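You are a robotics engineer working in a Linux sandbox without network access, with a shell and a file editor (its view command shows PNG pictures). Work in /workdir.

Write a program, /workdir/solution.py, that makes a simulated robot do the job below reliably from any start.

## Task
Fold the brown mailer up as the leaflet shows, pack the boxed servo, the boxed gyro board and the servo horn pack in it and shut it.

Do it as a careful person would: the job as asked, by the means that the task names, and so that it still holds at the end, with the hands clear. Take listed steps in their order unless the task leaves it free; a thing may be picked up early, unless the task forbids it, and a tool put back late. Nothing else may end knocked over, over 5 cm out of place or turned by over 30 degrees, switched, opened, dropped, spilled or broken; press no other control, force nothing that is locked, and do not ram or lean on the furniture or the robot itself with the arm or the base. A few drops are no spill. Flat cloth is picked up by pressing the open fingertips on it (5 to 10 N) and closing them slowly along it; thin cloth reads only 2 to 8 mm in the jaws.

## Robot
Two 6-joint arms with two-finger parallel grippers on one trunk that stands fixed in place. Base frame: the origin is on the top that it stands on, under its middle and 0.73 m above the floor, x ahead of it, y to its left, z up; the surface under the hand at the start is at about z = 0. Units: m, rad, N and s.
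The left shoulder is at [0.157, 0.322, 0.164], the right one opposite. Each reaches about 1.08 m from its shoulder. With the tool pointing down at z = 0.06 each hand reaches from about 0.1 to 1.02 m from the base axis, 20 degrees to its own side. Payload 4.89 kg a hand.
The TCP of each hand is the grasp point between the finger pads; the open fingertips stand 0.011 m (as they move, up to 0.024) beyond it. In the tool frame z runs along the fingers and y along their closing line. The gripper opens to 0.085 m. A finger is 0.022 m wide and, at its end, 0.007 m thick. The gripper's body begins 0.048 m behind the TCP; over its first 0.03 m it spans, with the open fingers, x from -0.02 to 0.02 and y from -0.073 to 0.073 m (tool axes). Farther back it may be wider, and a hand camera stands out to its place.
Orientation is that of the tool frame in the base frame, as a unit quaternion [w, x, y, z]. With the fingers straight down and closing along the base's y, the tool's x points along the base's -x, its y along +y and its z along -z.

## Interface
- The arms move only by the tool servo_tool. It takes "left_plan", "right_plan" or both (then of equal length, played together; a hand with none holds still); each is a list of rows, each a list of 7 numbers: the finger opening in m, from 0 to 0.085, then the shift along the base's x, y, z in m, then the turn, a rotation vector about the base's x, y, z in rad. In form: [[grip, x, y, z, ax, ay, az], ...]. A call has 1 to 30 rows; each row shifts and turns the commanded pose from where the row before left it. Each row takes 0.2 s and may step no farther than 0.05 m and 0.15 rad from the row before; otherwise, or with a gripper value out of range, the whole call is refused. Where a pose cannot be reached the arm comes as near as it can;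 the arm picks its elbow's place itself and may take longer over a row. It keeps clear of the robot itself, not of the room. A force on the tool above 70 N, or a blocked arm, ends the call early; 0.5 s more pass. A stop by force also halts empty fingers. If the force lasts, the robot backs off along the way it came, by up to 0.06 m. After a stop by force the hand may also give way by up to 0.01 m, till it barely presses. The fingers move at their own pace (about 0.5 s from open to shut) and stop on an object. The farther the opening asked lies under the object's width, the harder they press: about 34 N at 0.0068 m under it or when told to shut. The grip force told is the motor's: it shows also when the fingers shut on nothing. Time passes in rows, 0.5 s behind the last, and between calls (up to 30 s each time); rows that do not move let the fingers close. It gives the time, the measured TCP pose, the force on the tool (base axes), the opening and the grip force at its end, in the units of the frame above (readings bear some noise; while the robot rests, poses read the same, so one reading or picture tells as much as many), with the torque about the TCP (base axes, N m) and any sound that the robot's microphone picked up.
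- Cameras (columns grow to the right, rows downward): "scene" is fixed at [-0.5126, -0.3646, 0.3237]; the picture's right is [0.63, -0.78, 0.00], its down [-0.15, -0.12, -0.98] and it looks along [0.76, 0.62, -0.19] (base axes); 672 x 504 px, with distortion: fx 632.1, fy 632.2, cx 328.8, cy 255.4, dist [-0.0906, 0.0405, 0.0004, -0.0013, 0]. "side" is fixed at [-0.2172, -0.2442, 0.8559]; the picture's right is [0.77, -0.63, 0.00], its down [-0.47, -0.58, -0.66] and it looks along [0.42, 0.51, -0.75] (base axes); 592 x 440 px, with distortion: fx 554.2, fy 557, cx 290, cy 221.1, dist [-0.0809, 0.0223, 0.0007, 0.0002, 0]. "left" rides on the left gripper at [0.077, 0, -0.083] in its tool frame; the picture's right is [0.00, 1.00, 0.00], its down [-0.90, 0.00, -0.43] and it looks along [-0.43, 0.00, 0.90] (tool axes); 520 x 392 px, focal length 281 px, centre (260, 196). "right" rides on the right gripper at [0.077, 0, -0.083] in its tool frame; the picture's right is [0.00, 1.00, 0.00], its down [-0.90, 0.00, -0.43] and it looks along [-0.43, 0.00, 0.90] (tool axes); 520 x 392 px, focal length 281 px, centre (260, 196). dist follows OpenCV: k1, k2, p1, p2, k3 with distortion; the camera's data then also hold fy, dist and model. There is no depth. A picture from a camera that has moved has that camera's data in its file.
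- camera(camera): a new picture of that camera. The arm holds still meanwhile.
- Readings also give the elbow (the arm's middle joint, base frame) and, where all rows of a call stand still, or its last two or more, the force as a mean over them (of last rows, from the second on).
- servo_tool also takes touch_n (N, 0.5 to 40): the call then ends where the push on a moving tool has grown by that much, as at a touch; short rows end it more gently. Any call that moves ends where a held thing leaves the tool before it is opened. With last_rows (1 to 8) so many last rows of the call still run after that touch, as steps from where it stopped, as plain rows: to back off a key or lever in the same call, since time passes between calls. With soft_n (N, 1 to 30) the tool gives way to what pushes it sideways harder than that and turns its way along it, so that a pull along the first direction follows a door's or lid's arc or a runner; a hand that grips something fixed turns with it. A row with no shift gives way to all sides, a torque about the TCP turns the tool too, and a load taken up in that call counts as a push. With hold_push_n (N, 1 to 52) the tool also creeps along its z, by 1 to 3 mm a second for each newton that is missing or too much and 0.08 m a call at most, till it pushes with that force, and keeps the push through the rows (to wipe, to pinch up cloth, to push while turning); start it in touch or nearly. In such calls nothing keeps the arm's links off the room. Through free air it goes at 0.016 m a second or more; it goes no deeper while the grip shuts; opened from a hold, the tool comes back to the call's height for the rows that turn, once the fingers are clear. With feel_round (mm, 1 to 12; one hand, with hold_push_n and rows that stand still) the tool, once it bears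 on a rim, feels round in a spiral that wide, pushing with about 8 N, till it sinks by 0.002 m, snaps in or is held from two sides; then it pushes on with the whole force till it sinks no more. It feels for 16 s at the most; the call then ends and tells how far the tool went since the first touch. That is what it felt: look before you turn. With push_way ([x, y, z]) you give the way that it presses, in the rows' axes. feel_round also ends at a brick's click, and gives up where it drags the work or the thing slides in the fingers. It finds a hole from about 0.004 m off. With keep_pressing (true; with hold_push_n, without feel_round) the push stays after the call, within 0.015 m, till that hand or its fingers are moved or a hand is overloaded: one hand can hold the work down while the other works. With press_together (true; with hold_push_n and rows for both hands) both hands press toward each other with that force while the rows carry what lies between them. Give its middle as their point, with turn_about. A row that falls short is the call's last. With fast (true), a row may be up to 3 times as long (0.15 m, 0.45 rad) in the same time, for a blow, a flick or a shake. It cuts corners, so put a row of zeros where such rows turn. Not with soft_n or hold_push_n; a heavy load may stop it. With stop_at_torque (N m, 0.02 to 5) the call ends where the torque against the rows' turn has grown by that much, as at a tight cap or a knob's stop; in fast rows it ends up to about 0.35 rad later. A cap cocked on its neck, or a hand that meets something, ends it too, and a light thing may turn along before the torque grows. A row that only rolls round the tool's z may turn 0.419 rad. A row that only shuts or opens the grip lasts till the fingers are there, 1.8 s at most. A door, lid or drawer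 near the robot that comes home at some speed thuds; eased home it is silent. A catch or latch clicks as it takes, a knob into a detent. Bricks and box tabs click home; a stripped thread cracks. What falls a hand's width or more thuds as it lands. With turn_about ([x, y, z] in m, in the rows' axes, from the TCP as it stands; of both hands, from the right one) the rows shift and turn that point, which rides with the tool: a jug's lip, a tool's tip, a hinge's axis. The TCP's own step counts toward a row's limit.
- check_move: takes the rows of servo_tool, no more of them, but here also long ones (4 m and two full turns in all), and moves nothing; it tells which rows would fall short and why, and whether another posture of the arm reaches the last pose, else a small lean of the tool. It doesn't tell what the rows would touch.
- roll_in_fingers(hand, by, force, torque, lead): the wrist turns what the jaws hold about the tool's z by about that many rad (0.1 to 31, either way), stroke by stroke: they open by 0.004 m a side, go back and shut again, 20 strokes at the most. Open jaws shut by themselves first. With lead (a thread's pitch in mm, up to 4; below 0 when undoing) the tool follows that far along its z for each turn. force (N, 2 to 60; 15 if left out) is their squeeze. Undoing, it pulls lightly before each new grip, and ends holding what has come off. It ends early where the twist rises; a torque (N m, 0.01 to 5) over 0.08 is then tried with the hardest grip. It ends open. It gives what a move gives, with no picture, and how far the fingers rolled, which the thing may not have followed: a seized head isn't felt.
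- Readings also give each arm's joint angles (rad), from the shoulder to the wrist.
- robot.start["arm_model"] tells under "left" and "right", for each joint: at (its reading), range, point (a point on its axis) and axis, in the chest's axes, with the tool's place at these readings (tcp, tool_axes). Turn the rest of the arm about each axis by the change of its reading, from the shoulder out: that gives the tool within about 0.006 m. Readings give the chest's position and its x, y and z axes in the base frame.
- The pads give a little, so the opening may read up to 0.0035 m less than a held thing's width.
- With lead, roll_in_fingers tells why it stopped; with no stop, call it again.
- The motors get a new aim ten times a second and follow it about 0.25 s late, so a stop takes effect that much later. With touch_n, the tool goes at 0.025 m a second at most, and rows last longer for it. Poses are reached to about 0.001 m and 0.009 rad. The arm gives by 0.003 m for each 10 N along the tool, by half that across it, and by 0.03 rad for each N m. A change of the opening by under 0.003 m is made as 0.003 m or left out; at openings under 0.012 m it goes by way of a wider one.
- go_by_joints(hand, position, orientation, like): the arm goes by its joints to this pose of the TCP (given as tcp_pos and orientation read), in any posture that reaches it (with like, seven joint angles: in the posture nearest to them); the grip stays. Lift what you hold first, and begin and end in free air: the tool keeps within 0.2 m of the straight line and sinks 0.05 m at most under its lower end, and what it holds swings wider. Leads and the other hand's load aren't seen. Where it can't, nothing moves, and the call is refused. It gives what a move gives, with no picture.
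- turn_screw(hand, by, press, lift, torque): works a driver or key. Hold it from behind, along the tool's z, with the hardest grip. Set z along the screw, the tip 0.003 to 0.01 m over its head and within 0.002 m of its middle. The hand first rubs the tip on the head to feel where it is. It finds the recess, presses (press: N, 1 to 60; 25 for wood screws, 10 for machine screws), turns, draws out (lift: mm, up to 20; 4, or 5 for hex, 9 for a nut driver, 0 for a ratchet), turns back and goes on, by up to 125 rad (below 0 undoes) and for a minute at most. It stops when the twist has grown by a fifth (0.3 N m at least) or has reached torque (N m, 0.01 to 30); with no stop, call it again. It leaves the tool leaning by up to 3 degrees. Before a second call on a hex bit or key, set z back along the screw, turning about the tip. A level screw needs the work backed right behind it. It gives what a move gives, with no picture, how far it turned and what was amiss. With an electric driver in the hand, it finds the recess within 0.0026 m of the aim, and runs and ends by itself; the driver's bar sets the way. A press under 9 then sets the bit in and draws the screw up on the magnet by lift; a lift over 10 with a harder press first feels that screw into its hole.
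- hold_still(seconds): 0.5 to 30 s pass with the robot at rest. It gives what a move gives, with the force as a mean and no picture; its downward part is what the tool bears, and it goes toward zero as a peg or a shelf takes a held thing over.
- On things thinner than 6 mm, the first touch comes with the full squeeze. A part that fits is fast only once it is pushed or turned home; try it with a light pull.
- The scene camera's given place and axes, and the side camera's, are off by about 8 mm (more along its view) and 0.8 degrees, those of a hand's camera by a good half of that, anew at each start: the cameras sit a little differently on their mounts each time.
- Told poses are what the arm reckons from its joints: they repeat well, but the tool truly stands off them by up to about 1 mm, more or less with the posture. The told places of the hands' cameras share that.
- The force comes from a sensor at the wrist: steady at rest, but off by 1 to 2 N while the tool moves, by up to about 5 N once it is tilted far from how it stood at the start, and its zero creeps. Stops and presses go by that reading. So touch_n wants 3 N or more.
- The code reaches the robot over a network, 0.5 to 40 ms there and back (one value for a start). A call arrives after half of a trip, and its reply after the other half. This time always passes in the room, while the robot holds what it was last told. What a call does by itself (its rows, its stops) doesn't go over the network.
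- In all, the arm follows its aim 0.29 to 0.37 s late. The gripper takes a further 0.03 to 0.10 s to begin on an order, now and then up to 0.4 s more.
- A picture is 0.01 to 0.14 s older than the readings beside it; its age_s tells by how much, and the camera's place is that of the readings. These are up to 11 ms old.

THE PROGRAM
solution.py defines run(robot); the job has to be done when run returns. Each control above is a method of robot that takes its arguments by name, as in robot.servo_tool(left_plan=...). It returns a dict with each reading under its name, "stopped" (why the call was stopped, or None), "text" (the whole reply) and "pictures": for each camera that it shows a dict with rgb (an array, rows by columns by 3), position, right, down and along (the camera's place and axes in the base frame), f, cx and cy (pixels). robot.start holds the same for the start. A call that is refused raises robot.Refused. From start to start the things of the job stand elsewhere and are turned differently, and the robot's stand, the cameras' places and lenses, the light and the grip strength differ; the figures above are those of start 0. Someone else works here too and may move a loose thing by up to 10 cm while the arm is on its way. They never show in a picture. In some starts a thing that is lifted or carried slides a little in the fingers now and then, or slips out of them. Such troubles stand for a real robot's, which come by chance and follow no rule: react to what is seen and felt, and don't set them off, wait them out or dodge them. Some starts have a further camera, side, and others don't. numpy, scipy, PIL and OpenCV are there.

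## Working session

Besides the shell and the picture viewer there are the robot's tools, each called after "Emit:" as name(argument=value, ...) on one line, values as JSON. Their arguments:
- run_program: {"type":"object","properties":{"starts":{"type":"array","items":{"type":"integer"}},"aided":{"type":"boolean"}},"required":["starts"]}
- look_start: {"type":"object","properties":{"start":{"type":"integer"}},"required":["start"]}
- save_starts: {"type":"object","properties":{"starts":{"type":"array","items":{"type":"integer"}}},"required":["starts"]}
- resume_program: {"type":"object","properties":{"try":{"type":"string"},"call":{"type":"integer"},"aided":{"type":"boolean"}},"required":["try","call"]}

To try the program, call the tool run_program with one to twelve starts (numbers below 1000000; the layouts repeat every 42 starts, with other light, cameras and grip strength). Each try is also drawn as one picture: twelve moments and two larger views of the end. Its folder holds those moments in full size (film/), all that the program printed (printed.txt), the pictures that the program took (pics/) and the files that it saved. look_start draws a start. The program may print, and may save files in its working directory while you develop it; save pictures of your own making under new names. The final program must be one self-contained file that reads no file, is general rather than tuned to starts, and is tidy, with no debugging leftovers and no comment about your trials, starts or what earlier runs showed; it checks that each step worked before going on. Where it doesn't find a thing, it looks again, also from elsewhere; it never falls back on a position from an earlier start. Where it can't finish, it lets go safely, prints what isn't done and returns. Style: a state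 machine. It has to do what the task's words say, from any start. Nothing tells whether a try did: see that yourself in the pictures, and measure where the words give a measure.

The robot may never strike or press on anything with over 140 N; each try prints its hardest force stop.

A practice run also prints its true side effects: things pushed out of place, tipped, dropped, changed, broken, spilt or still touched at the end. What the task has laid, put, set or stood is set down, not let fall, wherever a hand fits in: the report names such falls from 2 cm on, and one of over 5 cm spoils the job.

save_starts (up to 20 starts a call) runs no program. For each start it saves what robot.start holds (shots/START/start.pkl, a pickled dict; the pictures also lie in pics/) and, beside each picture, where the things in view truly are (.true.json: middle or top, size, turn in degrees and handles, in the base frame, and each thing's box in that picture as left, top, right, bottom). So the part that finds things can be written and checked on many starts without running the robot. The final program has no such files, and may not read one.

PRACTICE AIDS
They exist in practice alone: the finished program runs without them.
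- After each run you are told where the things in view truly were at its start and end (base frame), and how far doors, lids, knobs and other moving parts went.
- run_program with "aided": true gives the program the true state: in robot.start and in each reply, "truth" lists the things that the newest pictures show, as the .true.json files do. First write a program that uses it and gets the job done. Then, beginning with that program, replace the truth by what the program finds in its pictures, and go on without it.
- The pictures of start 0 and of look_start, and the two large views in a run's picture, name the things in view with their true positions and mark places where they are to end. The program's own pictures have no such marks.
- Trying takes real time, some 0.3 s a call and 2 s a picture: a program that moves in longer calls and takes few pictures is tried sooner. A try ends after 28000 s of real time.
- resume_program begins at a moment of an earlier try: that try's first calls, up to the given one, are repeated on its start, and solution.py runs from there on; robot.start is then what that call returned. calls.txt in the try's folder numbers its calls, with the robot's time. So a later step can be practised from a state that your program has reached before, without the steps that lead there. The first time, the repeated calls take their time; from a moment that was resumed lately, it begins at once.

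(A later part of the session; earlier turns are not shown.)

```bash
cd /workdir && cat parts/p7_find.py parts/p8_eyes.py exp/mock.py
```

```text
# ---------------------------------------------------------------- finding the mailer

def rim_of(outline, step):
    """Points along a flat outline, and the outline's direction at each."""
    corners = np.array(outline, float)
    points, ways = [], []
    for a, b in zip(corners, np.roll(corners, -1, 0)):
        count = max(1, round(np.linalg.norm(b - a) / step))
        points.append(a + (np.arange(count)[:, None] + 0.5) / count * (b - a))
        ways.append(np.tile(unit(b - a), (count, 1)))
    return np.vstack(points), np.vstack(ways)


RIMS = [rim_of(panel[3], 5.0) for panel in PANELS.values()]
RIM_DOTS, RIM_WAYS = (np.vstack(column) for column in zip(*RIMS))
RIM_OWNERS = np.repeat(np.arange(len(RIMS)), [len(points) for points, _ in RIMS])
FIRMNESS = 9.0


def rim_points(folds):
    """The rims of the folded panels: the points of their outer faces and then of their inner ones, and their directions."""
    frames = panel_frames(folds)
    axes, shifts = (np.array([frames[name][part] for name in PANELS])[RIM_OWNERS] for part in (0, 1))
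    outer = np.einsum("nij,nj->ni", axes[:, :, :2], RIM_DOTS) + shifts
    return np.vstack([outer, outer + CARD * axes[:, :, 2]]), np.einsum("nij,nj->ni", axes[:, :, :2], RIM_WAYS)


def silhouette(picture, mailer):
    mask = np.zeros(picture.clear.shape, np.uint8)
    for name, (axes, shift) in panel_frames(mailer.folds).items():
        corners = np.vstack([lifted(PANELS[name][3], height) for height in (0.0, CARD)]) @ axes.T + shift
        pixels = picture.project(mailer.world(corners))
        if pixels.min() > -998:
            cv2.fillConvexPoly(mask, cv2.convexHull(np.int32(pixels * 16)), 1, shift=4)
    return mask


def normals_in(picture, points, ways):
    pixels = picture.project(points)
    along = picture.project(points + ways * MM) - pixels
    length = np.linalg.norm(along, axis=-1, keepdims=True)
    return pixels, along[..., ::-1] * [1, -1] / np.maximum(length, 1e-6), length[..., 0]


def outline_in(picture, mailer):
    """Rim points that border on the background here: their numbers, pixels and outward normals."""
    places, ways = rim_points(mailer.folds)
    count = len(ways)
    pixels, normals, length = normals_in(picture, mailer.world(places[:count]), ways @ mailer.axes.T)
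    others = picture.project(mailer.world(places[count:]))
    covered = silhouette(picture, mailer)
    found = []
    for outward in (normals, -normals):
        farther = ((others - pixels) * outward).sum(1) > 0
        at = np.where(farther[:, None], others, pixels)
        probes = at[:, None] + outward[:, None] * np.array([2, 4, 7])[:, None]
        free = np.all((sample(covered, probes, cv2.INTER_NEAREST) == 0) & picture.shows(probes), axis=1)
        free &= picture.shows(at - 6 * outward) & (length > 0.4 * np.median(length))
        found.append(((np.arange(count) + count * farther)[free], at[free], outward[free]))
    return [np.concatenate(column) for column in zip(*found)]


def match_outline(picture, mailer, reach):
    """Where the card's colour ends near the expected outline: the points' numbers, pixels, normals, and how many were sought."""
    numbers, pixels, normals = outline_in(picture, mailer)
    if not len(numbers):
        return numbers, pixels, normals, 0
    offsets = np.arange(-reach - 3, reach + 3.1, 0.5)
    profiles = sample(picture.card, pixels[:, None] + normals[:, None] * offsets[:, None])
    drops = cv2.blur(profiles[:, :-4] - profiles[:, 4:], (3, 1))
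    best = (drops - 0.004 * np.abs(offsets[2:-2]))[:, 3:-3].argmax(1) + 3
    window = best[:, None] + np.arange(-3, 4)
    weights = np.maximum(np.take_along_axis(drops, window, 1), 1e-4) ** 2
    shifts = (weights * offsets[2:-2][window]).sum(1) / weights.sum(1)
    found = pixels + normals * shifts[:, None]
    inside, outside = (sample(picture.card, found + normals * away) for away in (-3, 3))
    good = (inside > 0.5) & (inside - outside > 0.35) & picture.shows(found + 3 * normals)
    return numbers[good], found[good], normals[good], len(numbers)


def fit_outline(pictures, mailer, reaches=(9, 4, 2.5), loose=(), mounts=None):
    """Slides the mailer and bends its loose folds onto its outline; with mounts, finds the cameras' errors as well.

    Returns the mailer and the share of its visible outline that agrees."""
    def moved(values):
        if mounts is not None:
            mounts.update(zip(HANDS, values[-12:].reshape(2, 6) * MOUNT_SPREAD))
            for picture in pictures:
                picture.mount(mounts[picture.hand])
        folds = {name: mailer.folds[name] + 12 * change for name, change in zip(loose, values[3:])}
        return Mailer(mailer.centre[:2] + values[:2] * 0.01, mailer.yaw + values[2] * 0.06, mailer.folds | folds)

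    def misses(values):
        trial = moved(values)
        places = trial.world(rim_points(trial.folds)[0])
        return np.concatenate([((picture.project(places[numbers]) - pixels) * normals).sum(1)
                               for picture, (numbers, pixels, normals, _) in zip(pictures, matches)])

    values = np.concatenate([np.zeros(3 + len(loose))] + [mounts[hand] / MOUNT_SPREAD for hand in mounts or ()])
    for reach in reaches:
        matches = [match_outline(picture, moved(values), reach) for picture in pictures]
        for _ in range(4):
            now = misses(values)
            slopes = np.column_stack([misses(values + step) - now for step in 0.01 * np.eye(len(values))]) / 0.01
            weighted = slopes.T / (1 + (now / (0.3 * reach)) ** 2)
            values = values - np.linalg.solve(weighted @ slopes + FIRMNESS * np.eye(len(values)), weighted @ now + FIRMNESS * values)
    agreeing = (np.abs(misses(values)) < 1.5).sum()
    return moved(values), agreeing / max(60, sum(match[3] for match in matches))


def search_mailer(pictures, mailer, spread, turns):
    """The place within spread, and the turn among these, at which the mailer covers the most card colour."""
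    body = mailer.local(mailer.cloud())[::9]
    hull = RIM_DOTS[::5]
    around = lifted(np.vstack([hull + 16 * heading(angle)[:2] for angle in np.arange(6) * np.pi / 3]), 0.0)
    around = around[cKDTree(mailer.local(mailer.cloud())[:, :2]).query(around[:, :2])[0] > 14][::2]
    shifts = lifted(np.dstack(np.meshgrid(*[np.arange(-spread, spread + 0.001, 0.01)] * 2)).reshape(-1, 2), 0.0)
    votes = [cv2.GaussianBlur((np.clip(2 * picture.card, 0.5, 1.5) * 2 - 2) * picture.clear, (0, 0), 2) for picture in pictures]
    best = (-np.inf, None)
    for angle in turns:
        trial = Mailer(mailer.centre, mailer.yaw + angle * DEG, mailer.folds)
        scores = sum(sign * sample(vote, picture.project(trial.world(points) + shifts[:, None])).mean(1)
                     for picture, vote in zip(pictures, votes) for points, sign in ((body, 1), (around, -0.5)))
        if scores.max() > best[0]:
            best = scores.max(), Mailer(trial.centre + shifts[scores.argmax()], trial.yaw, trial.folds)
    return best[1]


# ---------------------------------------------------------------- looking

SURVEY = [("right", (0.24, -0.62)), ("right", (0.22, -0.2)), ("right", (0.48, -0.05)),
          ("left", (0.48, 0.33)), ("left", (0.24, 0.5)), ("left", (0.22, 0.12))]
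SURVEY_HEIGHT = 0.58
FROM_ABOVE = [(0, 0), (9, 0), (9, 90), (9, 180), (9, 270)]
FROM_AROUND = [(25, bearing) for bearing in range(0, 360, 45)]
UNSEEN_ROOF = np.array([(x, y, 0.28) for x in np.arange(-0.3, 0.7, 0.04) for y in np.arange(-0.9, 0.9, 0.04) if not -0.2 < x < 0.42])
PATCH = lifted(list(itertools.product(np.linspace(-1, 1, 7), repeat=2)), 0.0)
PART_MISFIT = 0.006


class Eyes:
    """Takes pictures with the hands' cameras and chooses where from."""

    def __init__(self, arms):
        self.arms = arms
        self.mounts = {hand: np.zeros(6) for hand in HANDS}
        self.greys = {}

    def take(self, hand):
        data = self.arms.robot.camera(camera=hand)["pictures"][hand]
        picture = Picture(hand, data, np.vstack([self.arms.body(name).whole for name in HANDS] + [POLE]))
        picture.mount(self.mounts[hand])
        if hand in self.greys:
            picture.balance(self.greys[hand])
        return picture

    def best_view(self, neighbours, points, distance, slants, cloud):
        """(share of the points in sight, hand, pose) of the best view by one of the hands, each beside its neighbour."""
        target = (points.min(0) + points.max(0)) / 2
        best = (-np.inf, 0.0, None, None)
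        for hand, neighbour in neighbours.items():
            opening = self.arms.opening(hand)
            space = Surroundings(hand, opening, neighbour, cloud, 0.03)
            for pose in view_poses(target, distance, slants):
                joints = solve_joints(hand, pose)
                if joints is None:
                    continue
                shapes = np.vstack([Body(hand, joints, opening).whole, neighbour.whole, POLE])
                share = in_view(camera_pose(pose), points, shapes).mean()
                score = share - 0.1 * np.linalg.norm((joints - self.arms.joints(hand)) * JOINT_WEIGHT)
                if score > best[0] and space.room(joints) > 0.005:
                    best = score, share, hand, pose
        return best[1:]

    def settle_colours(self, pictures):
        self.greys = {hand: table_grey([picture for picture in pictures if picture.hand == hand]) for hand in HANDS}
        for picture in pictures:
            picture.balance(self.greys[picture.hand])

    def find_blank(self, pictures):
        """The flat mailer in pictures of the whole table, or None; it also shows how the cameras sit."""
        spots = np.vstack([picture.ground(picture.pixels[::4, ::4])[(picture.card[::4, ::4] > 0.8) & (picture.clear[::4, ::4] > 0)]
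                           for picture in pictures])
        spots = thinned(spots[(np.abs(spots[:, 0] - 0.25) < 0.3) & (np.abs(spots[:, 1]) < 0.9)], 0.01)
        for _ in range(3):
            if len(spots) < 100:
                break
            crowds = cKDTree(spots).query_ball_point(spots, 0.16, return_length=True)
            rough = search_mailer(pictures, Mailer(spots[crowds.argmax()], 0), 0.14, range(0, 360, 6))
            blank, agreement = fit_outline(pictures, rough)
            if agreement > 0.45:
                return fit_outline(pictures, blank, (4, 2.5, 2.5), mounts=self.mounts)[0]
            spots = spots[np.linalg.norm(spots - spots[crowds.argmax()], axis=1) > 0.2]
        return None


def best_part(pictures, name, scene, near=None):
    """The best sighting of a part on the table in the pictures, or None."""
    found = [(misfit + (0.01 * np.linalg.norm(part.centre - near.centre) if near else 0), part)
             for picture in pictures for misfit, part in find_parts(picture, name)
             if misfit < PART_MISFIT and scene.inset(part.centre) > -0.01]
    if not found:
        return None
    part = min(found, key=lambda sighting: sighting[0])[1]
    return Part(name, part.centre, near.yaw + wrap(2 * (part.yaw - near.yaw)) / 2) if near else part
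import sys,time,io,contextlib,traceback; sys.path[:0]=['/workdir','/workdir/exp']
from pl import *
import solution as SOL
from common import start
class MockRobot:
    def __init__(s,i):
        st=start(i); s.start={k:v for k,v in st.items() if k!='pictures'}; a=Arms(s); s.p={h:a.pose(h) for h in HANDS}; s.w={h:0.085 for h in HANDS}; s.t=0; s.calls=0; s.pics=0; s.F={h:0 for h in HANDS}; s.worst=1
    def read(s,stopped=None,text=''):
        r={'t':s.t,'stopped':stopped,'text':text}; s.calls+=1
        for h in HANDS:
            q=solve_joints(h,s.p[h]); assert q is not None,('IK',h,s.p[h])
            x,y,z,w=Rotation.from_matrix(s.p[h][1]).as_quat()
            r.update({h+'_tcp_pos':s.p[h][0],h+'_orientation':[w,x,y,z],h+'_opening':s.w[h] or 0.003,h+'_finger_force':10,h+'_wrist_force':[0,0,s.F[h]],h+'_joint angles':np.insert(q,2,0)})
        return r
    def hold_still(s,seconds): s.t+=seconds; return s.read()
    def servo_tool(s,left_plan=None,right_plan=None,touch_n=None,hold_push_n=None,push_way=None,keep_pressing=False):
        h='left' if left_plan else 'right'; plan=left_plan or right_plan; assert 1<=len(plan)<=30; went=0; s.t+=0.5; s.F[h]=30*keep_pressing
        for row in plan:
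            assert 0<=row[0]<=0.085 and np.linalg.norm(row[1:4])<=0.05 and np.linalg.norm(row[4:])<=0.15,row
            s.p[h]=(s.p[h][0]+row[1:4],turn(row[4:])@s.p[h][1]); s.w[h]=row[0]; s.t+=0.2; went+=np.linalg.norm(row[1:4])
            assert solve_joints(h,s.p[h]) is not None,'IK row'
            if touch_n and went>0.008: return s.read('touch')
        if hold_push_n and push_way[2]==0: s.p[h]=(s.p[h][0]+0.009*np.array(push_way),s.p[h][1])
        return s.read(text='heard: click, click' if row[0]==0.007 else '')
class MockJob(Job):
    def survey(s,slants):
        for hand in HANDS: s.arms.shift(hand,max(0.0,RESTS[hand][0][2]-s.arms.aim[hand][0][2])*UP,0.045)
        for hand,spot in SURVEY if s.full else ():
            if not s.view(np.array([*spot,0.0])+0.28*PATCH,SURVEY_HEIGHT,slants,(hand,)): print('  NO VIEW',hand,spot)
        s.scene=scene_of(s.i)
    def glance(s,hand): s.arms.robot.pics+=1
    def look(s,**ex):
        m=s.scene.mailer; d=np.zeros(3)
        if not any(m.folds.values()) and not ex: d=s.rng.normal(size=3)*[0.008,0.008,0.06]
        m=s.scene.mailer=Mailer(m.centre[:2]+d[:2],m.yaw+d[2],m.folds|ex)
        if s.full and not s.view(m.cloud()[::8],0.42,FROM_ABOVE): print('  NO VIEW')
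    def carry(s,*ops):
        t=time.time(); Job.carry(s,*ops); print(f'  carried {ps(s.scene.mailer)} {time.time()-t:.0f}s')
    def park(s,name,busy=FAR_AWAY):
        t=time.time(); Job.park(s,name,busy); print(f'  parked {name[-5:]} {ps(s.scene.parts[name])} {time.time()-t:.0f}s')
    def prepare(s,op,*l):
        f=Job.prepare(s,op,*l); print(f'  [{f.hand[0]}{op.strokes.index(f.stroke)} {f.room*1000:.0f}]'); return f
def one(a):
    i,full=a
    R=MockRobot(i); J=MockJob(R); J.i=i; J.full=full; J.rng=np.random.default_rng(i); t=time.time()
    def take(h): R.pics+=1; return True
    J.eyes.take=take; SOL.best_part=lambda pics,name,scene,near=None: near
    out=io.StringIO()
    with contextlib.redirect_stdout(out):
        try: J.run()
        except Exception: traceback.print_exc(file=out)
    txt=out.getvalue(); open(f'/tmp/mock_{i}.txt','w').write(txt)
    L=txt.split('\n'); bad=[l.strip() for l in L if l.startswith('  ') and not l.startswith(('  [','  carried','  parked'))]
    return f"{i} cpu {time.time()-t:.0f} sim {R.t:.0f} calls {R.calls} pics {R.pics} push {txt.count('place_blank')} park {txt.count('parked')} carry {txt.count('carried')} | {L[-2][:60]} {dict(Counter(bad))}"
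if __name__=='__main__':
    from multiprocessing import Pool
    full='full' in sys.argv; ids=[int(a) for a in sys.argv[1:] if a.isdigit()] or range(42)
    for o in Pool(2).imap(one,[(i,full) for i in ids]): print(o[:900],flush=True)
```

```bash
cd /workdir && cat parts/p9_work.py
```

```text
# ---------------------------------------------------------------- working

class Worker:
    """Carries strokes out, moves the mailer and the parts about, and keeps the scene up to date."""

    def __init__(self, robot):
        self.arms = Arms(robot)
        self.eyes = Eyes(self.arms)
        self.scene = None
        self.holder, self.hold = None, None
        self.carrier, self.load = None, None
        self.trails = {hand: [] for hand in HANDS}

    # moving

    def cloud(self):
        return self.scene.cloud() if self.scene else UNSEEN_ROOF

    def travel(self, hand, pose):
        self.trails[hand] = []
        for _ in range(3):
            arrived = self.arms.travel(hand, pose, self.cloud(), 0.035 if hand == self.carrier else 0.02)
            self.check_load()
            if arrived:
                return
        raise Trouble(f"the {hand} hand did not get to its place")

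    def retire(self, hand):
        if self.arms.miss(hand, RESTS[hand]) > 0.01:
            self.travel(hand, RESTS[hand])

    def go(self, hand, pose, opening=None):
        """Takes a hand to a pose, with the other one out of the way unless it holds the mailer."""
        if self.holder != other(hand):
            self.retire(other(hand))
        if opening is not None:
            self.arms.grip[hand] = opening
        self.travel(hand, pose)

    def through(self, hand, keys, step, **options):
        """Goes through (pose, opening) keys; card that slips off the fingers on the way is no reason to stop."""
        self.trails[hand] += keys
        for _ in range(8):
            poses, openings = zip(*keys)
            if self.arms.follow(hand, poses, step, None if hand == self.carrier else openings, **options):
                return
            self.check_load()
            if "left the tool" not in self.arms.reading["stopped"]:
                break
            reached = np.argmin([self.arms.miss(hand, pose) + abs(self.arms.opening(hand) - opening) for pose, opening in keys])
            keys = keys[min(reached + 1, len(keys) - 1):]
        misses = [self.arms.miss(hand, pose) for pose, _ in self.trails[hand]]
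        del self.trails[hand][max(1, int(np.argmin(misses))):]
        raise Trouble(f"the {hand} hand was stopped")

    def play(self, hand, keys, step=0.02, frame=None, shift=0.0, **options):
        placed = [((frame or self.scene.mailer).place(pose), opening) for pose, opening, _ in keys]
        self.through(hand, [((place + shift, axes), opening) for (place, axes), opening in placed], step, **options)

    def feel_down(self, hand, depth, force=4):
        if self.arms.shift(hand, -depth * UP, 0.002, touch_n=force):
            raise Trouble(f"the {hand} hand felt nothing under it")

    def approach(self, hand, stroke):
        """Comes to the start of a stroke on the mailer, with a last glance at it on the way."""
        pose, opening, _ = stroke.parts["come"][0]
        self.go(hand, self.scene.mailer.place(pose), None if hand == self.carrier else opening)
        self.glance(hand)
        self.play(hand, stroke.parts["come"])

    def leave(self, hand, stroke):
        self.play(hand, stroke.parts["leave"], 0.025)
        self.trails[hand] = []

    def back_out(self):
        """Puts down what is carried, and takes both hands out of the mailer the way they went in."""
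        if self.carrier:
            self.put_aside()
        for hand in sorted(HANDS, key=lambda name: name == self.holder):
            if hand == self.holder:
                self.release()
            elif self.trails[hand]:
                poses, openings = zip(*self.trails[hand][::-1])
                self.trails[hand], self.arms.aim[hand] = [], self.arms.pose(hand)
                self.arms.follow(hand, poses, 0.012, openings)

    # looking

    def view(self, points, distance, slants, hands=HANDS):
        """A picture of the points from the best free place, or None."""
        if self.holder:
            neighbours = {other(self.holder): self.arms.body(self.holder)}
            share, hand, pose = self.eyes.best_view(neighbours, points, distance, slants, self.cloud())
            if share < 0.8:
                self.release()
        if not self.holder:
            neighbours = {hand: RESTING[other(hand)] for hand in hands}
            share, hand, pose = self.eyes.best_view(neighbours, points, distance, slants, self.cloud())
        if hand is None:
            return None
        self.go(hand, pose)
        return self.eyes.take(hand)

    def survey(self, slants):
        """Finds the table, what stands on it, the flat mailer and the parts."""
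        for hand in HANDS:
            self.arms.shift(hand, max(0.0, RESTS[hand][0][2] - self.arms.aim[hand][0][2]) * UP, 0.045)
        pairs = []
        for hand, spot in SURVEY:
            first = self.view(np.array([*spot, 0.0]) + 0.28 * PATCH, SURVEY_HEIGHT, slants, (hand,))
            if first:
                place, axes = self.arms.aim[hand]
                self.arms.follow(hand, [(place + [-0.035, 0.035, 0], axes)] * 2, 0.03)
                pairs.append((first, self.eyes.take(hand)))
        pictures = [picture for pair in pairs for picture in pair]
        self.eyes.settle_colours(pictures)
        blank = self.eyes.find_blank(pictures)
        if blank is None:
            raise Trouble("the mailer is not in sight")
        standing = np.vstack([standing_points(*pair) for pair in pairs])
        table = Scene(table_bounds(pictures[::2], blank), FAR_AWAY, blank)
        parts = {name: part for name in PARTS for part in [best_part(pictures, name, table)] if part}
        known = cKDTree(np.vstack([blank.cloud()] + [part.cloud() for part in parts.values()])[:, :2])
        standing = standing[(standing[:, 2] > 0.07) | (known.query(standing[:, :2])[0] > 0.015)]
        self.scene = Scene((table.low, table.high), obstacle_cloud(standing), blank)
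        self.scene.parts = parts

    def glance(self, hand):
        """Corrects the mailer's place by a picture from where the hand is."""
        expected = self.scene.mailer
        found, agreement = fit_outline([self.eyes.take(hand)], expected, (14, 6, 3))
        if agreement > 0.5 and found.apart(expected) < 0.008:
            self.scene.mailer = found

    def look(self, **expected):
        """Measures where the mailer lies, and the folds that should have come to these angles."""
        mailer = self.scene.mailer = Mailer(self.scene.mailer.centre, self.scene.mailer.yaw, self.scene.mailer.folds | expected)
        picture = self.view(mailer.cloud()[::8], 0.42, FROM_ABOVE)
        rough = mailer
        if not any(mailer.folds.values()):
            rough = search_mailer([picture], mailer, 0.06, range(-28, 29, 4))
        self.scene.mailer, agreement = fit_outline([picture], rough, (14, 6, 3), tuple(expected))

    def find_part(self, name):
        """Looks for a part where it was last, and then all over the table."""
        last = self.scene.parts.pop(name, None)
        spots = [(last.centre[:2], 0.4)] if last else []
        spots += [(spot, 0.5) for _, spot in SURVEY]
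        for slants in (FROM_ABOVE, FROM_AROUND):
            for spot, distance in spots:
                picture = self.view(np.array([*spot, 0.0]) + 0.4 * distance * PATCH, distance, slants)
                part = picture and best_part([picture], name, self.scene, last)
                if part:
                    self.scene.parts[name] = part
                    return part
        raise Trouble(f"the {name} is not in sight")

    # holding and moving the mailer

    def take_hold(self, hand, hold):
        if (hand, hold.spot) == (self.holder, self.hold and self.hold.spot):
            return
        self.release()
        self.approach(hand, hold)
        self.holder, self.hold = hand, hold
        if "press" in hold.notes:
            self.arms.shift(hand, -0.02 * UP, 0.004, touch_n=5)
            self.arms.stand(hand, 6, hold_push_n=hold.notes["press"], keep_pressing=True, push_way=[0, 0, -1])
            held = self.arms.force(hand)[2] > 0.5 * hold.notes["press"]
        else:
            self.arms.set_grip(hand, 0.0, 3)
            held = 0.0012 < self.arms.opening(hand) < 0.006
        if not held:
            raise Trouble("the mailer is not held")

    def release(self):
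        if self.holder:
            hand, keys = self.holder, self.hold.parts["come"]
            self.holder, self.hold = None, None
            self.arms.set_grip(hand, keys[0][1], 3)
            self.play(hand, keys[::-1], 0.03)
            self.trails[hand] = []

    def prepare(self, operation, *later):
        """A fit for an operation, with the mailer moved to where there is one and the parts out of the way."""
        scene, fit = self.scene, None
        if self.holder:
            kept = [hold for hold in operation.holds if hold.spot == self.hold.spot]
            fit = kept and scene.fit(scene.mailer, Operation(operation.strokes, kept, (other(self.holder),)), 0.003)
        fit = fit or scene.fit(scene.mailer, operation)
        if not fit:
            self.carry(operation, *later)
            fit = scene.fit(scene.mailer, operation, -0.004)
            if not fit:
                raise Trouble("the arms have no room")
        self.clear_away(footprint(scene.mailer, fit, operation.card))
        if fit.hold:
            self.take_hold(other(fit.hand), fit.hold)
        else:
            self.release()
        return fit

    def carry(self, *operations):
        """Slides the mailer, held by its front wall, to the nearest place that suits the operations."""
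        self.release()
        for count in range(len(operations), 0, -1):
            for station in itertools.islice(self.scene.stations(operations[:count], 0.012), 6):
                plan = self.scene.plan_carry(station)
                if plan:
                    fit, places = plan
                    low = card_dots(station.folds)
                    self.clear_away(np.vstack([place.world(low[low[:, 2] < 30]) for place in places]))
                    self.take_hold(fit.hand, fit.stroke)
                    grip = fit.stroke.parts["hold"][0][0]
                    arrived = self.arms.follow(fit.hand, [place.place(grip) for place in places], 0.014)
                    stand = min(places, key=lambda place: self.arms.miss(fit.hand, place.place(grip)))
                    self.scene.mailer = Mailer(stand.centre, stand.yaw, self.scene.mailer.folds)
                    if not arrived or not self.arms.squeezes(fit.hand):
                        raise Trouble("the mailer did not come along")
                    self.release()
                    return
        raise Trouble("there is no place with room for the arms")

    def push_blank(self, fit):
        hand, stroke = fit.hand, fit.stroke
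        self.approach(hand, stroke)
        self.feel_down(hand, 0.016)
        self.play(hand, stroke.parts["push"], 0.01, hold_push_n=4, push_way=[0, 0, -1])
        self.leave(hand, stroke)

    # handling the parts

    def clear_away(self, busy):
        """Parks the parts that lie in the way."""
        tree = cKDTree(busy[:, :2])
        for name, part in list(self.scene.parts.items()):
            if tree.query(part.cloud()[:, :2])[0].min() < 0.025:
                self.park(name, busy)

    def park(self, name, busy=FAR_AWAY):
        self.release()
        plan = self.scene.plan_parking(self.scene.parts[name], busy)
        if plan is None:
            raise Trouble(f"the {name} cannot be moved")
        grasp, place = plan
        self.pick(name, grasp)
        self.set_on_table(place)

    def pick(self, name, grasp):
        hand, keys, span = grasp.hand, grasp.stroke.parts["come"], grasp.stroke.notes["span"]
        expected = self.scene.parts[name]
        self.go(hand, expected.place(keys[0][0]), keys[0][1])
        part = best_part([self.eyes.take(hand)], name, self.scene, expected)
        if part is None or np.linalg.norm(part.centre - expected.centre) > 0.02:
            self.find_part(name)
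            raise Trouble(f"the {name} has been moved")
        self.scene.parts[name] = part
        if not self.scene.fit_grasp(part, [grasp.stroke], (hand,)):
            raise Trouble(f"the {name} lies out of this grasp's reach")
        self.play(hand, keys, frame=part)
        self.arms.set_grip(hand, span - 0.004, 4)
        if not self.arms.squeezes(hand) or abs(self.arms.opening(hand) - span) > 0.005:
            raise Trouble(f"the {name} is not in the fingers")
        self.carrier, self.load = hand, (name, grasp.stroke)
        del self.scene.parts[name]
        self.play(hand, keys[::-1], frame=part)
        self.check_load()

    def check_load(self):
        """Notes a part that has slipped out of the fingers as lying under the hand."""
        hand = self.carrier
        if hand and not self.arms.squeezes(hand):
            name = self.load[0]
            self.carrier, self.load, self.trails[hand] = None, None, self.trails[hand][:1]
            self.scene.parts[name] = Part(name, self.arms.tip(hand), 0.0)
            raise Trouble(f"the {name} has slipped out")

    def set_down(self, frame, keys, opening):
        """Lowers the carried part along the keys till it bears, and lets go of it."""
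        hand = self.carrier
        self.play(hand, keys, frame=frame)
        self.arms.shift(hand, -0.022 * UP, 0.002, touch_n=3)
        self.check_load()
        self.carrier, self.load = None, None
        self.arms.set_grip(hand, opening, 3)

    def set_on_table(self, place):
        hand, (name, stroke) = self.carrier, self.load
        first, _, (last, opening, folds) = keys = stroke.parts["come"]
        self.go(hand, place.place(first[0]))
        self.set_down(place, [first, ((last[0] + 0.012 * UP, last[1]), opening, folds)], opening)
        self.scene.parts[name] = place
        self.play(hand, keys[-2::-1], frame=place)
        self.trails[hand] = []

    def put_aside(self):
        """Sets the carried part down on the nearest free place of the table."""
        hand, (name, stroke) = self.carrier, self.load
        self.through(hand, self.trails[hand][:1] or [(self.arms.pose(hand), 0.0)], 0.012)
        place = self.scene.free_place(Part(name, self.arms.tip(hand), 0.0), hand, stroke, FAR_AWAY)
        if place is None:
            raise Trouble(f"there is no free place for the {name}")
        self.set_on_table(place)
```

```bash
cd /workdir && cat parts/pa_job.py exp/dev.py
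```

```text
# ---------------------------------------------------------------- the job

STANDING = 72.0
CREASE_TIME = 6.0
BACK_TOP = 151
# Where each part is set down across the mailer, and where it is pushed to.
BERTHS = {"servo horn pack": (26, 51), "boxed gyro board": (-26, -50), "boxed servo": (1, 1)}
TRIES = 5


def ear_operation(folds, side, wall):
    strokes = back_ear_strokes if wall == "back" else front_ear_strokes
    return Operation(strokes(folds, side), front_holds(folds, side))


def side_operation(strokes, folds, side):
    return Operation(strokes(folds, side), front_holds(folds, side))


class Job(Worker):
    """A state machine: each state does one step, and what is then seen decides on the next state."""

    def __init__(self, robot):
        super().__init__(robot)
        self.locked, self.packed = set(), set()
        self.station = None
        self.upright = False
        self.tries = Counter()

    @property
    def folds(self):
        return self.scene.mailer.folds

    def next_state(self):
        """The first step that is not done, as its name and what it is about; None when all is done."""
        if self.scene is None:
            return "search",
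        folds = self.folds
        for name in PARTS:
            if name not in self.scene.parts and name not in self.packed:
                return "seek", name
        if folds["front"] < STANDING:
            return ("raise_front",) if self.scene.fit(self.scene.mailer, self.front_operation(), 0.002) else ("place_blank",)
        if folds["back"] < STANDING:
            return ("lift_back",) if folds["back"] < 35 else ("raise_back",)
        sides = sorted(SIDES, key=lambda side: -SIDES[side] * np.cos(self.scene.mailer.yaw))
        for side in sides:
            for wall in ("back", "front"):
                if folds[f"{side} {wall} ear"] < STANDING:
                    return "fold_ear", side, wall
        for side in sides:
            if side not in self.locked:
                if folds[side + " outer"] < 25:
                    return "lift_side", side
                return ("roll_side", side) if self.upright or self.locked else ("right_back", side)
        for name in BERTHS:
            if name not in self.packed:
                return "pack", name
        for side in sides:
            if folds[side + " wing"] < STANDING:
                return "fold_wing", side
        if folds["lid"] < 86:
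            return ("bend_flap",) if folds["flap"] < 25 else ("shut_lid",)
        return None

    def run(self):
        try:
            while state := self.next_state():
                self.tries[state] += 1
                if self.tries[state] > (30 if state[0] == "place_blank" else TRIES):
                    raise Trouble(f"{' '.join(state)} did not work")
                print(*state)
                try:
                    getattr(self, state[0])(*state[1:])
                except Trouble as trouble:
                    print(f"  {trouble}")
                    self.recover()
            print("The mailer is packed and shut.")
        except Trouble as trouble:
            print(f"Not done: {trouble}.")
        self.back_out()
        for hand in HANDS:
            self.retire(hand)

    def recover(self):
        self.back_out()
        if self.scene:
            self.look()

    # states

    def search(self):
        self.survey(FROM_ABOVE if self.tries["search",] % 2 else FROM_AROUND)

    def seek(self, name):
        self.find_part(name)

    def front_operation(self):
        return Operation(front_strokes(self.folds), base_holds(self.folds))

    def place_blank(self):
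        """One push of the flat blank toward a place where both arms have room to raise the front wall."""
        scene, operation = self.scene, self.front_operation()
        for station in itertools.chain(filter(None, [self.station]), itertools.islice(scene.stations([operation], 0.04), 4)):
            plan = scene.plan_pushes(station, operation)
            if plan:
                break
        else:
            raise Trouble("the blank cannot be pushed to a place with room for the arms")
        self.station = station
        self.clear_away(np.vstack([footprint(places[0], fit) for fit, places in plan]
                                  + [place.world(FLAT_CARD) for _, places in plan for place in places]))
        fit, places = plan[0]
        self.push_blank(fit)
        scene.mailer = places[-1]
        self.look()

    def crease(self, fit, step=0.008, seconds=CREASE_TIME):
        """Folds a panel beyond its place, keeps it there a while so that the crease sets, and lets it come back."""
        self.play(fit.hand, fit.stroke.parts["fold"], step)
        self.arms.wait(seconds)
        self.play(fit.hand, fit.stroke.parts["back"])
        self.leave(fit.hand, fit.stroke)
        return {name: angle for name, angle in fit.stroke.parts["leave"][-1][2].items() if angle != fit.stroke.folds[name]}

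    def raise_panel(self, fit, force):
        """Finds a flat panel's edge by touch, works the fingers under it and folds it up."""
        hand, stroke, mailer = fit.hand, fit.stroke, self.scene.mailer
        self.approach(hand, stroke)
        if "walk" in stroke.parts:
            self.feel_down(hand, 0.016)
            inward = mailer.axes @ stroke.notes["inward"]
            self.arms.stand(hand, 16, hold_push_n=force, push_way=inward.tolist())
            offset = self.arms.pose(hand)[0] - self.scene.mailer.place(stroke.parts["felt"][0][0])[0]
            if abs(offset @ inward) > 0.007:
                raise Trouble("the card's edge was not felt")
            self.play(hand, stroke.parts["walk"], shift=offset)
        return self.crease(fit)

    def raise_front(self):
        expected = self.raise_panel(self.prepare(self.front_operation()), 10)
        self.release()
        self.look(**expected)

    def lift_back(self):
        folds = self.folds
        whole = Operation(back_strokes(folds, BACK_TOP), side_holds(folds))
        fit = self.prepare(whole if self.scene.fit(self.scene.mailer, whole) else Operation(back_strokes(folds, 100), side_holds(folds)))
        expected = self.raise_panel(fit, 9)
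        self.release()
        self.look(**expected)

    def raise_back(self):
        expected = self.raise_panel(self.prepare(Operation(back_strokes(self.folds, BACK_TOP), side_holds(self.folds))), 9)
        self.release()
        self.look(**expected)

    def fold_ear(self, side, wall):
        later = [ear_operation(self.folds | {side + " back ear": 95}, side, "front")] if wall == "back" else []
        fit = self.prepare(ear_operation(self.folds, side, wall), *later)
        self.approach(fit.hand, fit.stroke)
        self.look(**self.crease(fit, 0.006))

    def lift_side(self, side):
        lifted_folds = self.folds | {side + " outer": 40}
        fit = self.prepare(side_operation(lift_strokes, self.folds, side), side_operation(roll_strokes, lifted_folds, side),
                           side_operation(upright_strokes, lifted_folds, side))
        self.look(**self.raise_panel(fit, 7))

    def right_back(self, side):
        fit = self.prepare(side_operation(upright_strokes, self.folds, side), side_operation(roll_strokes, self.folds, side))
        self.approach(fit.hand, fit.stroke)
        expected = self.crease(fit, 0.006, 2)
        self.upright = True
        self.look(**expected)

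    def roll_side(self, side):
        """Rolls the inner wall over the ears, draws it down till its tabs click, and presses it home."""
        fit = self.prepare(side_operation(roll_strokes, self.folds, side))
        hand, stroke, arms = fit.hand, fit.stroke, self.arms
        self.approach(hand, stroke)
        clicks = arms.clicks
        self.play(hand, stroke.parts["fold"], 0.008)
        self.play(hand, stroke.parts["shut"], 0.005)
        arms.set_grip(hand, 0.0, 3)
        for _ in range(3):
            arms.set_grip(hand, PINCH_OPEN, 3)
            self.play(hand, stroke.parts["leave"][:1], 0.004, shift=0.003 * UP)
            arms.set_grip(hand, 0.007, 3)
            for _ in range(4):
                if arms.clicks < clicks + 2:
                    arms.shift(hand, -0.003 * UP, 0.001)
            if arms.clicks >= clicks + 2:
                break
        arms.set_grip(hand, PINCH_OPEN, 3)
        self.leave(hand, stroke)
        self.play(hand, stroke.parts["seat"], 0.01)
        arms.shift(hand, -0.016 * UP, 0.002, touch_n=4)
        arms.stand(hand, 8, hold_push_n=18, push_way=[0, 0, -1])
        arms.shift(hand, 0.05 * UP)
        self.trails[hand] = []
        if arms.clicks > clicks:
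            self.locked.add(side)
        self.scene.mailer.folds.update({name: 90.0 for name in (*side_panels(side), side + " front ear", side + " back ear", "front", "back")})
        self.look()

    def pack(self, name):
        scene = self.scene
        hands = [hand for hand in HANDS if scene.fit_grasp(scene.parts[name], packing_grasps(name), (hand,))]
        if not hands:
            self.park(name)
            return
        fit = self.prepare(Operation(packing_strokes(self.folds, name, *BERTHS[name]), hands=hands))
        grasp = scene.fit_grasp(scene.parts[name], packing_grasps(name), (fit.hand,))
        if not grasp:
            raise Trouble(f"the {name} is out of reach")
        self.pick(name, grasp)
        hand, keys = fit.hand, fit.stroke.parts
        self.go(hand, scene.mailer.place(keys["come"][0][0]))
        self.glance(hand)
        self.set_down(scene.mailer, keys["come"][:-1], keys["leave"][0][1])
        if "push" in keys:
            self.play(hand, keys["leave"][:1])
            self.play(hand, keys["push"][:1], 0.01)
            self.play(hand, keys["push"][1:], 0.008)
            self.trails[hand] = []
        else:
            self.leave(hand, fit.stroke)
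        self.packed.add(name)
        self.look()

    def fold_wing(self, side):
        fit = self.prepare(side_operation(wing_strokes, self.folds, side))
        self.approach(fit.hand, fit.stroke)
        self.look(**self.crease(fit))

    def bend_flap(self):
        holds = top_holds(self.folds)
        fit = self.prepare(Operation(flap_strokes(self.folds), holds), Operation(lid_strokes(self.folds | {"flap": 40}), holds))
        self.approach(fit.hand, fit.stroke)
        self.arms.set_grip(fit.hand, fit.stroke.parts["fold"][0][1], 3)
        self.look(flap=self.crease(fit, seconds=3)["flap"])

    def shut_lid(self):
        fit = self.prepare(Operation(lid_strokes(self.folds), top_holds(self.folds)))
        hand, keys = fit.hand, fit.stroke.parts
        self.approach(hand, fit.stroke)
        self.play(hand, keys["fold"] + keys["back"], 0.006)
        self.play(hand, keys["shut"], 0.005)
        self.arms.shift(hand, -0.008 * UP, 0.002, touch_n=6)
        self.leave(hand, fit.stroke)
        self.release()
        self.look(lid=90.0, flap=90.0)


def run(robot):
    Job(robot).run()


# ---- development helpers
np.set_printoptions(suppress=True, legacy='1.25')
def truth_of(res):
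    t = res['truth']; t = t['things'] if isinstance(t, dict) else t
    return {x['name'].replace('brown mailer ', ''): x for x in t}
def short(n): return n.replace('front wall','front').replace('back wall','back').replace('tuck flap','flap').replace('outer wall','outer').replace('inner wall','inner').replace('wall top','top').replace('lid wing','wing')
def abbr(n): return ''.join(w[0] for w in n.split()).upper() if ' ' in n else n
def notes(r): return [l[:170] for l in r['text'].split('\n') if l and not l.startswith(('t:', 'left_', 'right_', 'chest', 'left joints', 'right joints','stops so far'))]
class Dev:
    def __init__(s, robot, folds={}):
        s.robot = robot; s.arms = Arms(robot); s.m = Mailer((0, 0), 0, folds); s.items = {}; s.holder = None
        for h in HANDS: s.arms.grip[h] = 0.0 if s.arms.opening(h) < 0.012 else round(s.arms.opening(h), 3)
    def see(s, tag='', cams=('side',), update=True, only=None, save=None):
        t = {}
        for c in cams:
            r = s.robot.camera(camera=c); t.update(truth_of(r))
            if save: cv2.imwrite(f'{save}_{c}.png', r['pictures'][c]['rgb'][:, :, ::-1])
        f = {short(k): v['now'] for k, v in t.items() if 'now' in v and short(k) in PANELS}
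        pose = None
        for k in ('front wall', 'back wall'):
            if k in t and 'brown mailer' not in t:
                a = np.array(t[k]['axis']); yaw = np.arctan2(a[1], a[0]) + (np.pi if k == 'front wall' else 0)
                pose = (np.array(t[k]['pivot']) + turn(yaw * UP)[:, 1] * (0.0565 if k == 'front wall' else -0.0565), yaw)
        if 'brown mailer' in t: pose = (t['brown mailer']['centre'], t['brown mailer']['yaw'] * DEG)
        for k, v in t.items():
            if k.startswith(('boxed', 'servo')): s.items[k] = v
        if update:
            if pose: s.m = Mailer(*pose, {**s.m.folds, **f})
            else: s.m.folds.update(f)
        print('SEE', tag, None if pose is None else (np.round(pose[0], 3).tolist(), round(pose[1] / DEG, 1)), t.get('brown mailer', {}).get('tilt'),
              ' '.join(f'{abbr(k)}={v}' for k, v in sorted(f.items()) if abs(v) > 1.9 and (only is None or any(o in k for o in only))))
        return t
    def rep(s, h, tag=''):
        a = s.arms
        print(' ', tag, h[0], 'tip', np.round(s.m.local(a.tip(h)), 1), 'F', np.round(a.force(h) @ s.m.axes, 1), 'Fo', np.round(a.force(other(h)) @ s.m.axes, 1), 'w', a.reading[h + '_opening'], a.reading[h + '_finger_force'], 't', a.reading['t'], notes(a.reading) or '')
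    def things(s):
        P = [np.array([[9, 9, 9.]])]
        for v in s.items.values():
            g = np.array([[x, y, z] for x in (-.5, 0, .5) for y in (-.5, 0, .5) for z in (-.5, .5)]) * v['size']
            P.append(g @ turn(v['yaw'] * DEG * UP).T + v['centre'])
        return np.vstack(P)
    def cloud(s): return np.vstack([s.m.cloud(), s.things()])
    def choose(s, strokes, holds, hands=HANDS, least=0.0):
        T = cKDTree(s.things()); top = (-1,)
        for hand in hands:
            for i, st in enumerate(strokes):
                r, b = stroke_room(hand, st, s.m, T, max(least, top[0]))
                if not b: continue
                for j, h in enumerate(holds or [None]):
                    rr = min(r, 0.02, hold_room(other(hand), h, s.m, T, b, max(least, top[0])) if h else 1)
                    if rr > top[0] + 0.001 and rr >= least: top = (rr, hand, st, h, i, j)
                    if top[0] >= min(r, 0.02) - 0.001: break
        if len(top) < 2: raise Trouble('no fit')
        print('fit', round(top[0] * 1000), top[1], top[4:]); return top[1:4]
    def part(s, h, st, name, step=0.02, shift=0, sl=slice(None), **kw):
        keys = st.parts[name][sl]; poses = [s.m.place(p) for p, _, _ in keys]
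        poses = [(p + shift, R) for p, R in poses]; ops = [o for _, o, _ in keys]
        for _ in range(8):
            ok = s.arms.follow(h, poses, step, ops, **kw)
            if ok or 'left the tool' not in s.arms.reading['stopped']: break
            k = int(np.argmin([s.arms.miss(h, p) + abs(s.arms.opening(h) - o) for p, o in zip(poses, ops)])); k = min(k + 1, len(poses) - 1)
            poses, ops = poses[k:], ops[k:]
        if not ok: s.rep(h, 'STOP in ' + name)
        return ok
    def come(s, h, st):
        pose, w, _ = st.parts['come'][0]; a = s.arms
        a.set_grip(h, w, 3); a.travel(h, s.m.place(pose), s.cloud(), 0.02); s.part(h, st, 'come', 0.02)
    def aside(s, h, st=None):
        side = 1 if h == 'left' else -1
        s.arms.travel(h, (np.array([0.42, side * 0.45, 0.36]), tool_axes(np.pi)), s.cloud(), 0.02)
    def hold(s, h, st, force=30):
        a = s.arms; s.aside(other(h)); s.come(h, st); s.holder = (h, st)
        if st.notes['kind'] == 'pinch': a.set_grip(h, 0.0, 3)
        else:
            a.shift(h, -0.02 * UP, 0.004, touch_n=5)
            a.stand(h, 6, hold_push_n=force, keep_pressing=True, push_way=[0, 0, -1])
        s.rep(h, 'hold')
    def release(s):
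        h, st = s.holder; s.arms.set_grip(h, st.parts['come'][0][1], 3); s.part(h, st, 'come', 0.03, sl=slice(None, None, -1)); s.holder = None
    def raising(s, h, st, force, wait=6, marks=(), only=None):
        a = s.arms; n = s.m.axes @ st.notes['inward']
        s.come(h, st); a.shift(h, -0.02 * UP, 0.002, touch_n=4)
        a.stand(h, 16, hold_push_n=force, push_way=list(map(float, n))); s.rep(h, 'pushed')
        felt = a.pose(h)[0] - s.m.place(st.parts['felt'][0][0])[0]; print('  felt', np.round(felt @ s.m.axes * 1000, 1))
        s.part(h, st, 'walk', 0.02, felt); s.rep(h, 'walked'); s.see('walked', (h,), False, only)
        s.folding(h, st, marks, only, wait)
    def folding(s, h, st, marks=(), only=None, wait=6, step=0.008):
        for i, j in zip((0, *marks), (*marks, None)):
            s.part(h, st, 'fold', step, sl=slice(i, j)); s.rep(h, f'fold {j}'); s.see('', (h, 'side'), False, only)
        if 'back' in st.parts:
            s.arms.wait(wait); s.part(h, st, 'back', 0.02); s.part(h, st, 'leave', 0.025); s.see('left', (h, 'side'))
    def carry(s, centre, yaw):
        a = s.arms; T = cKDTree(np.array([[9, 9, 9.]])); top = (-9,)
        for way in (wrap(yaw * DEG - s.m.yaw), wrap(yaw * DEG - s.m.yaw) - 2 * np.pi * np.sign(wrap(yaw * DEG - s.m.yaw))):
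            path = [Mailer(between(s.m.centre[:2], centre, u), s.m.yaw + u * way, s.m.folds) for u in np.linspace(0, 1, 16)]
            for h in HANDS:
                for cam in (0, 180):
                    st = pinching(s.m.folds, 0, 0, cam); qs = [solve_joints(h, k.place(st.parts['hold'][0][0])) for k in path]
                    if any(q is None for q in qs) or np.abs(np.diff(qs, axis=0)).max() > 1: continue
                    r = min(min(Body(h, q, 0.003).gaps().values()) for q in qs) - abs(way) * 0.01
                    if r > top[0]: top = (r, h, st, path)
        r, h, st, path = top; print('carry', h, round(r, 3))
        s.hold(h, st); a.follow(h, [k.place(st.parts['hold'][0][0]) for k in path], 0.012); s.m = path[-1]; s.release(); s.see('carried', (h, 'side'))
```

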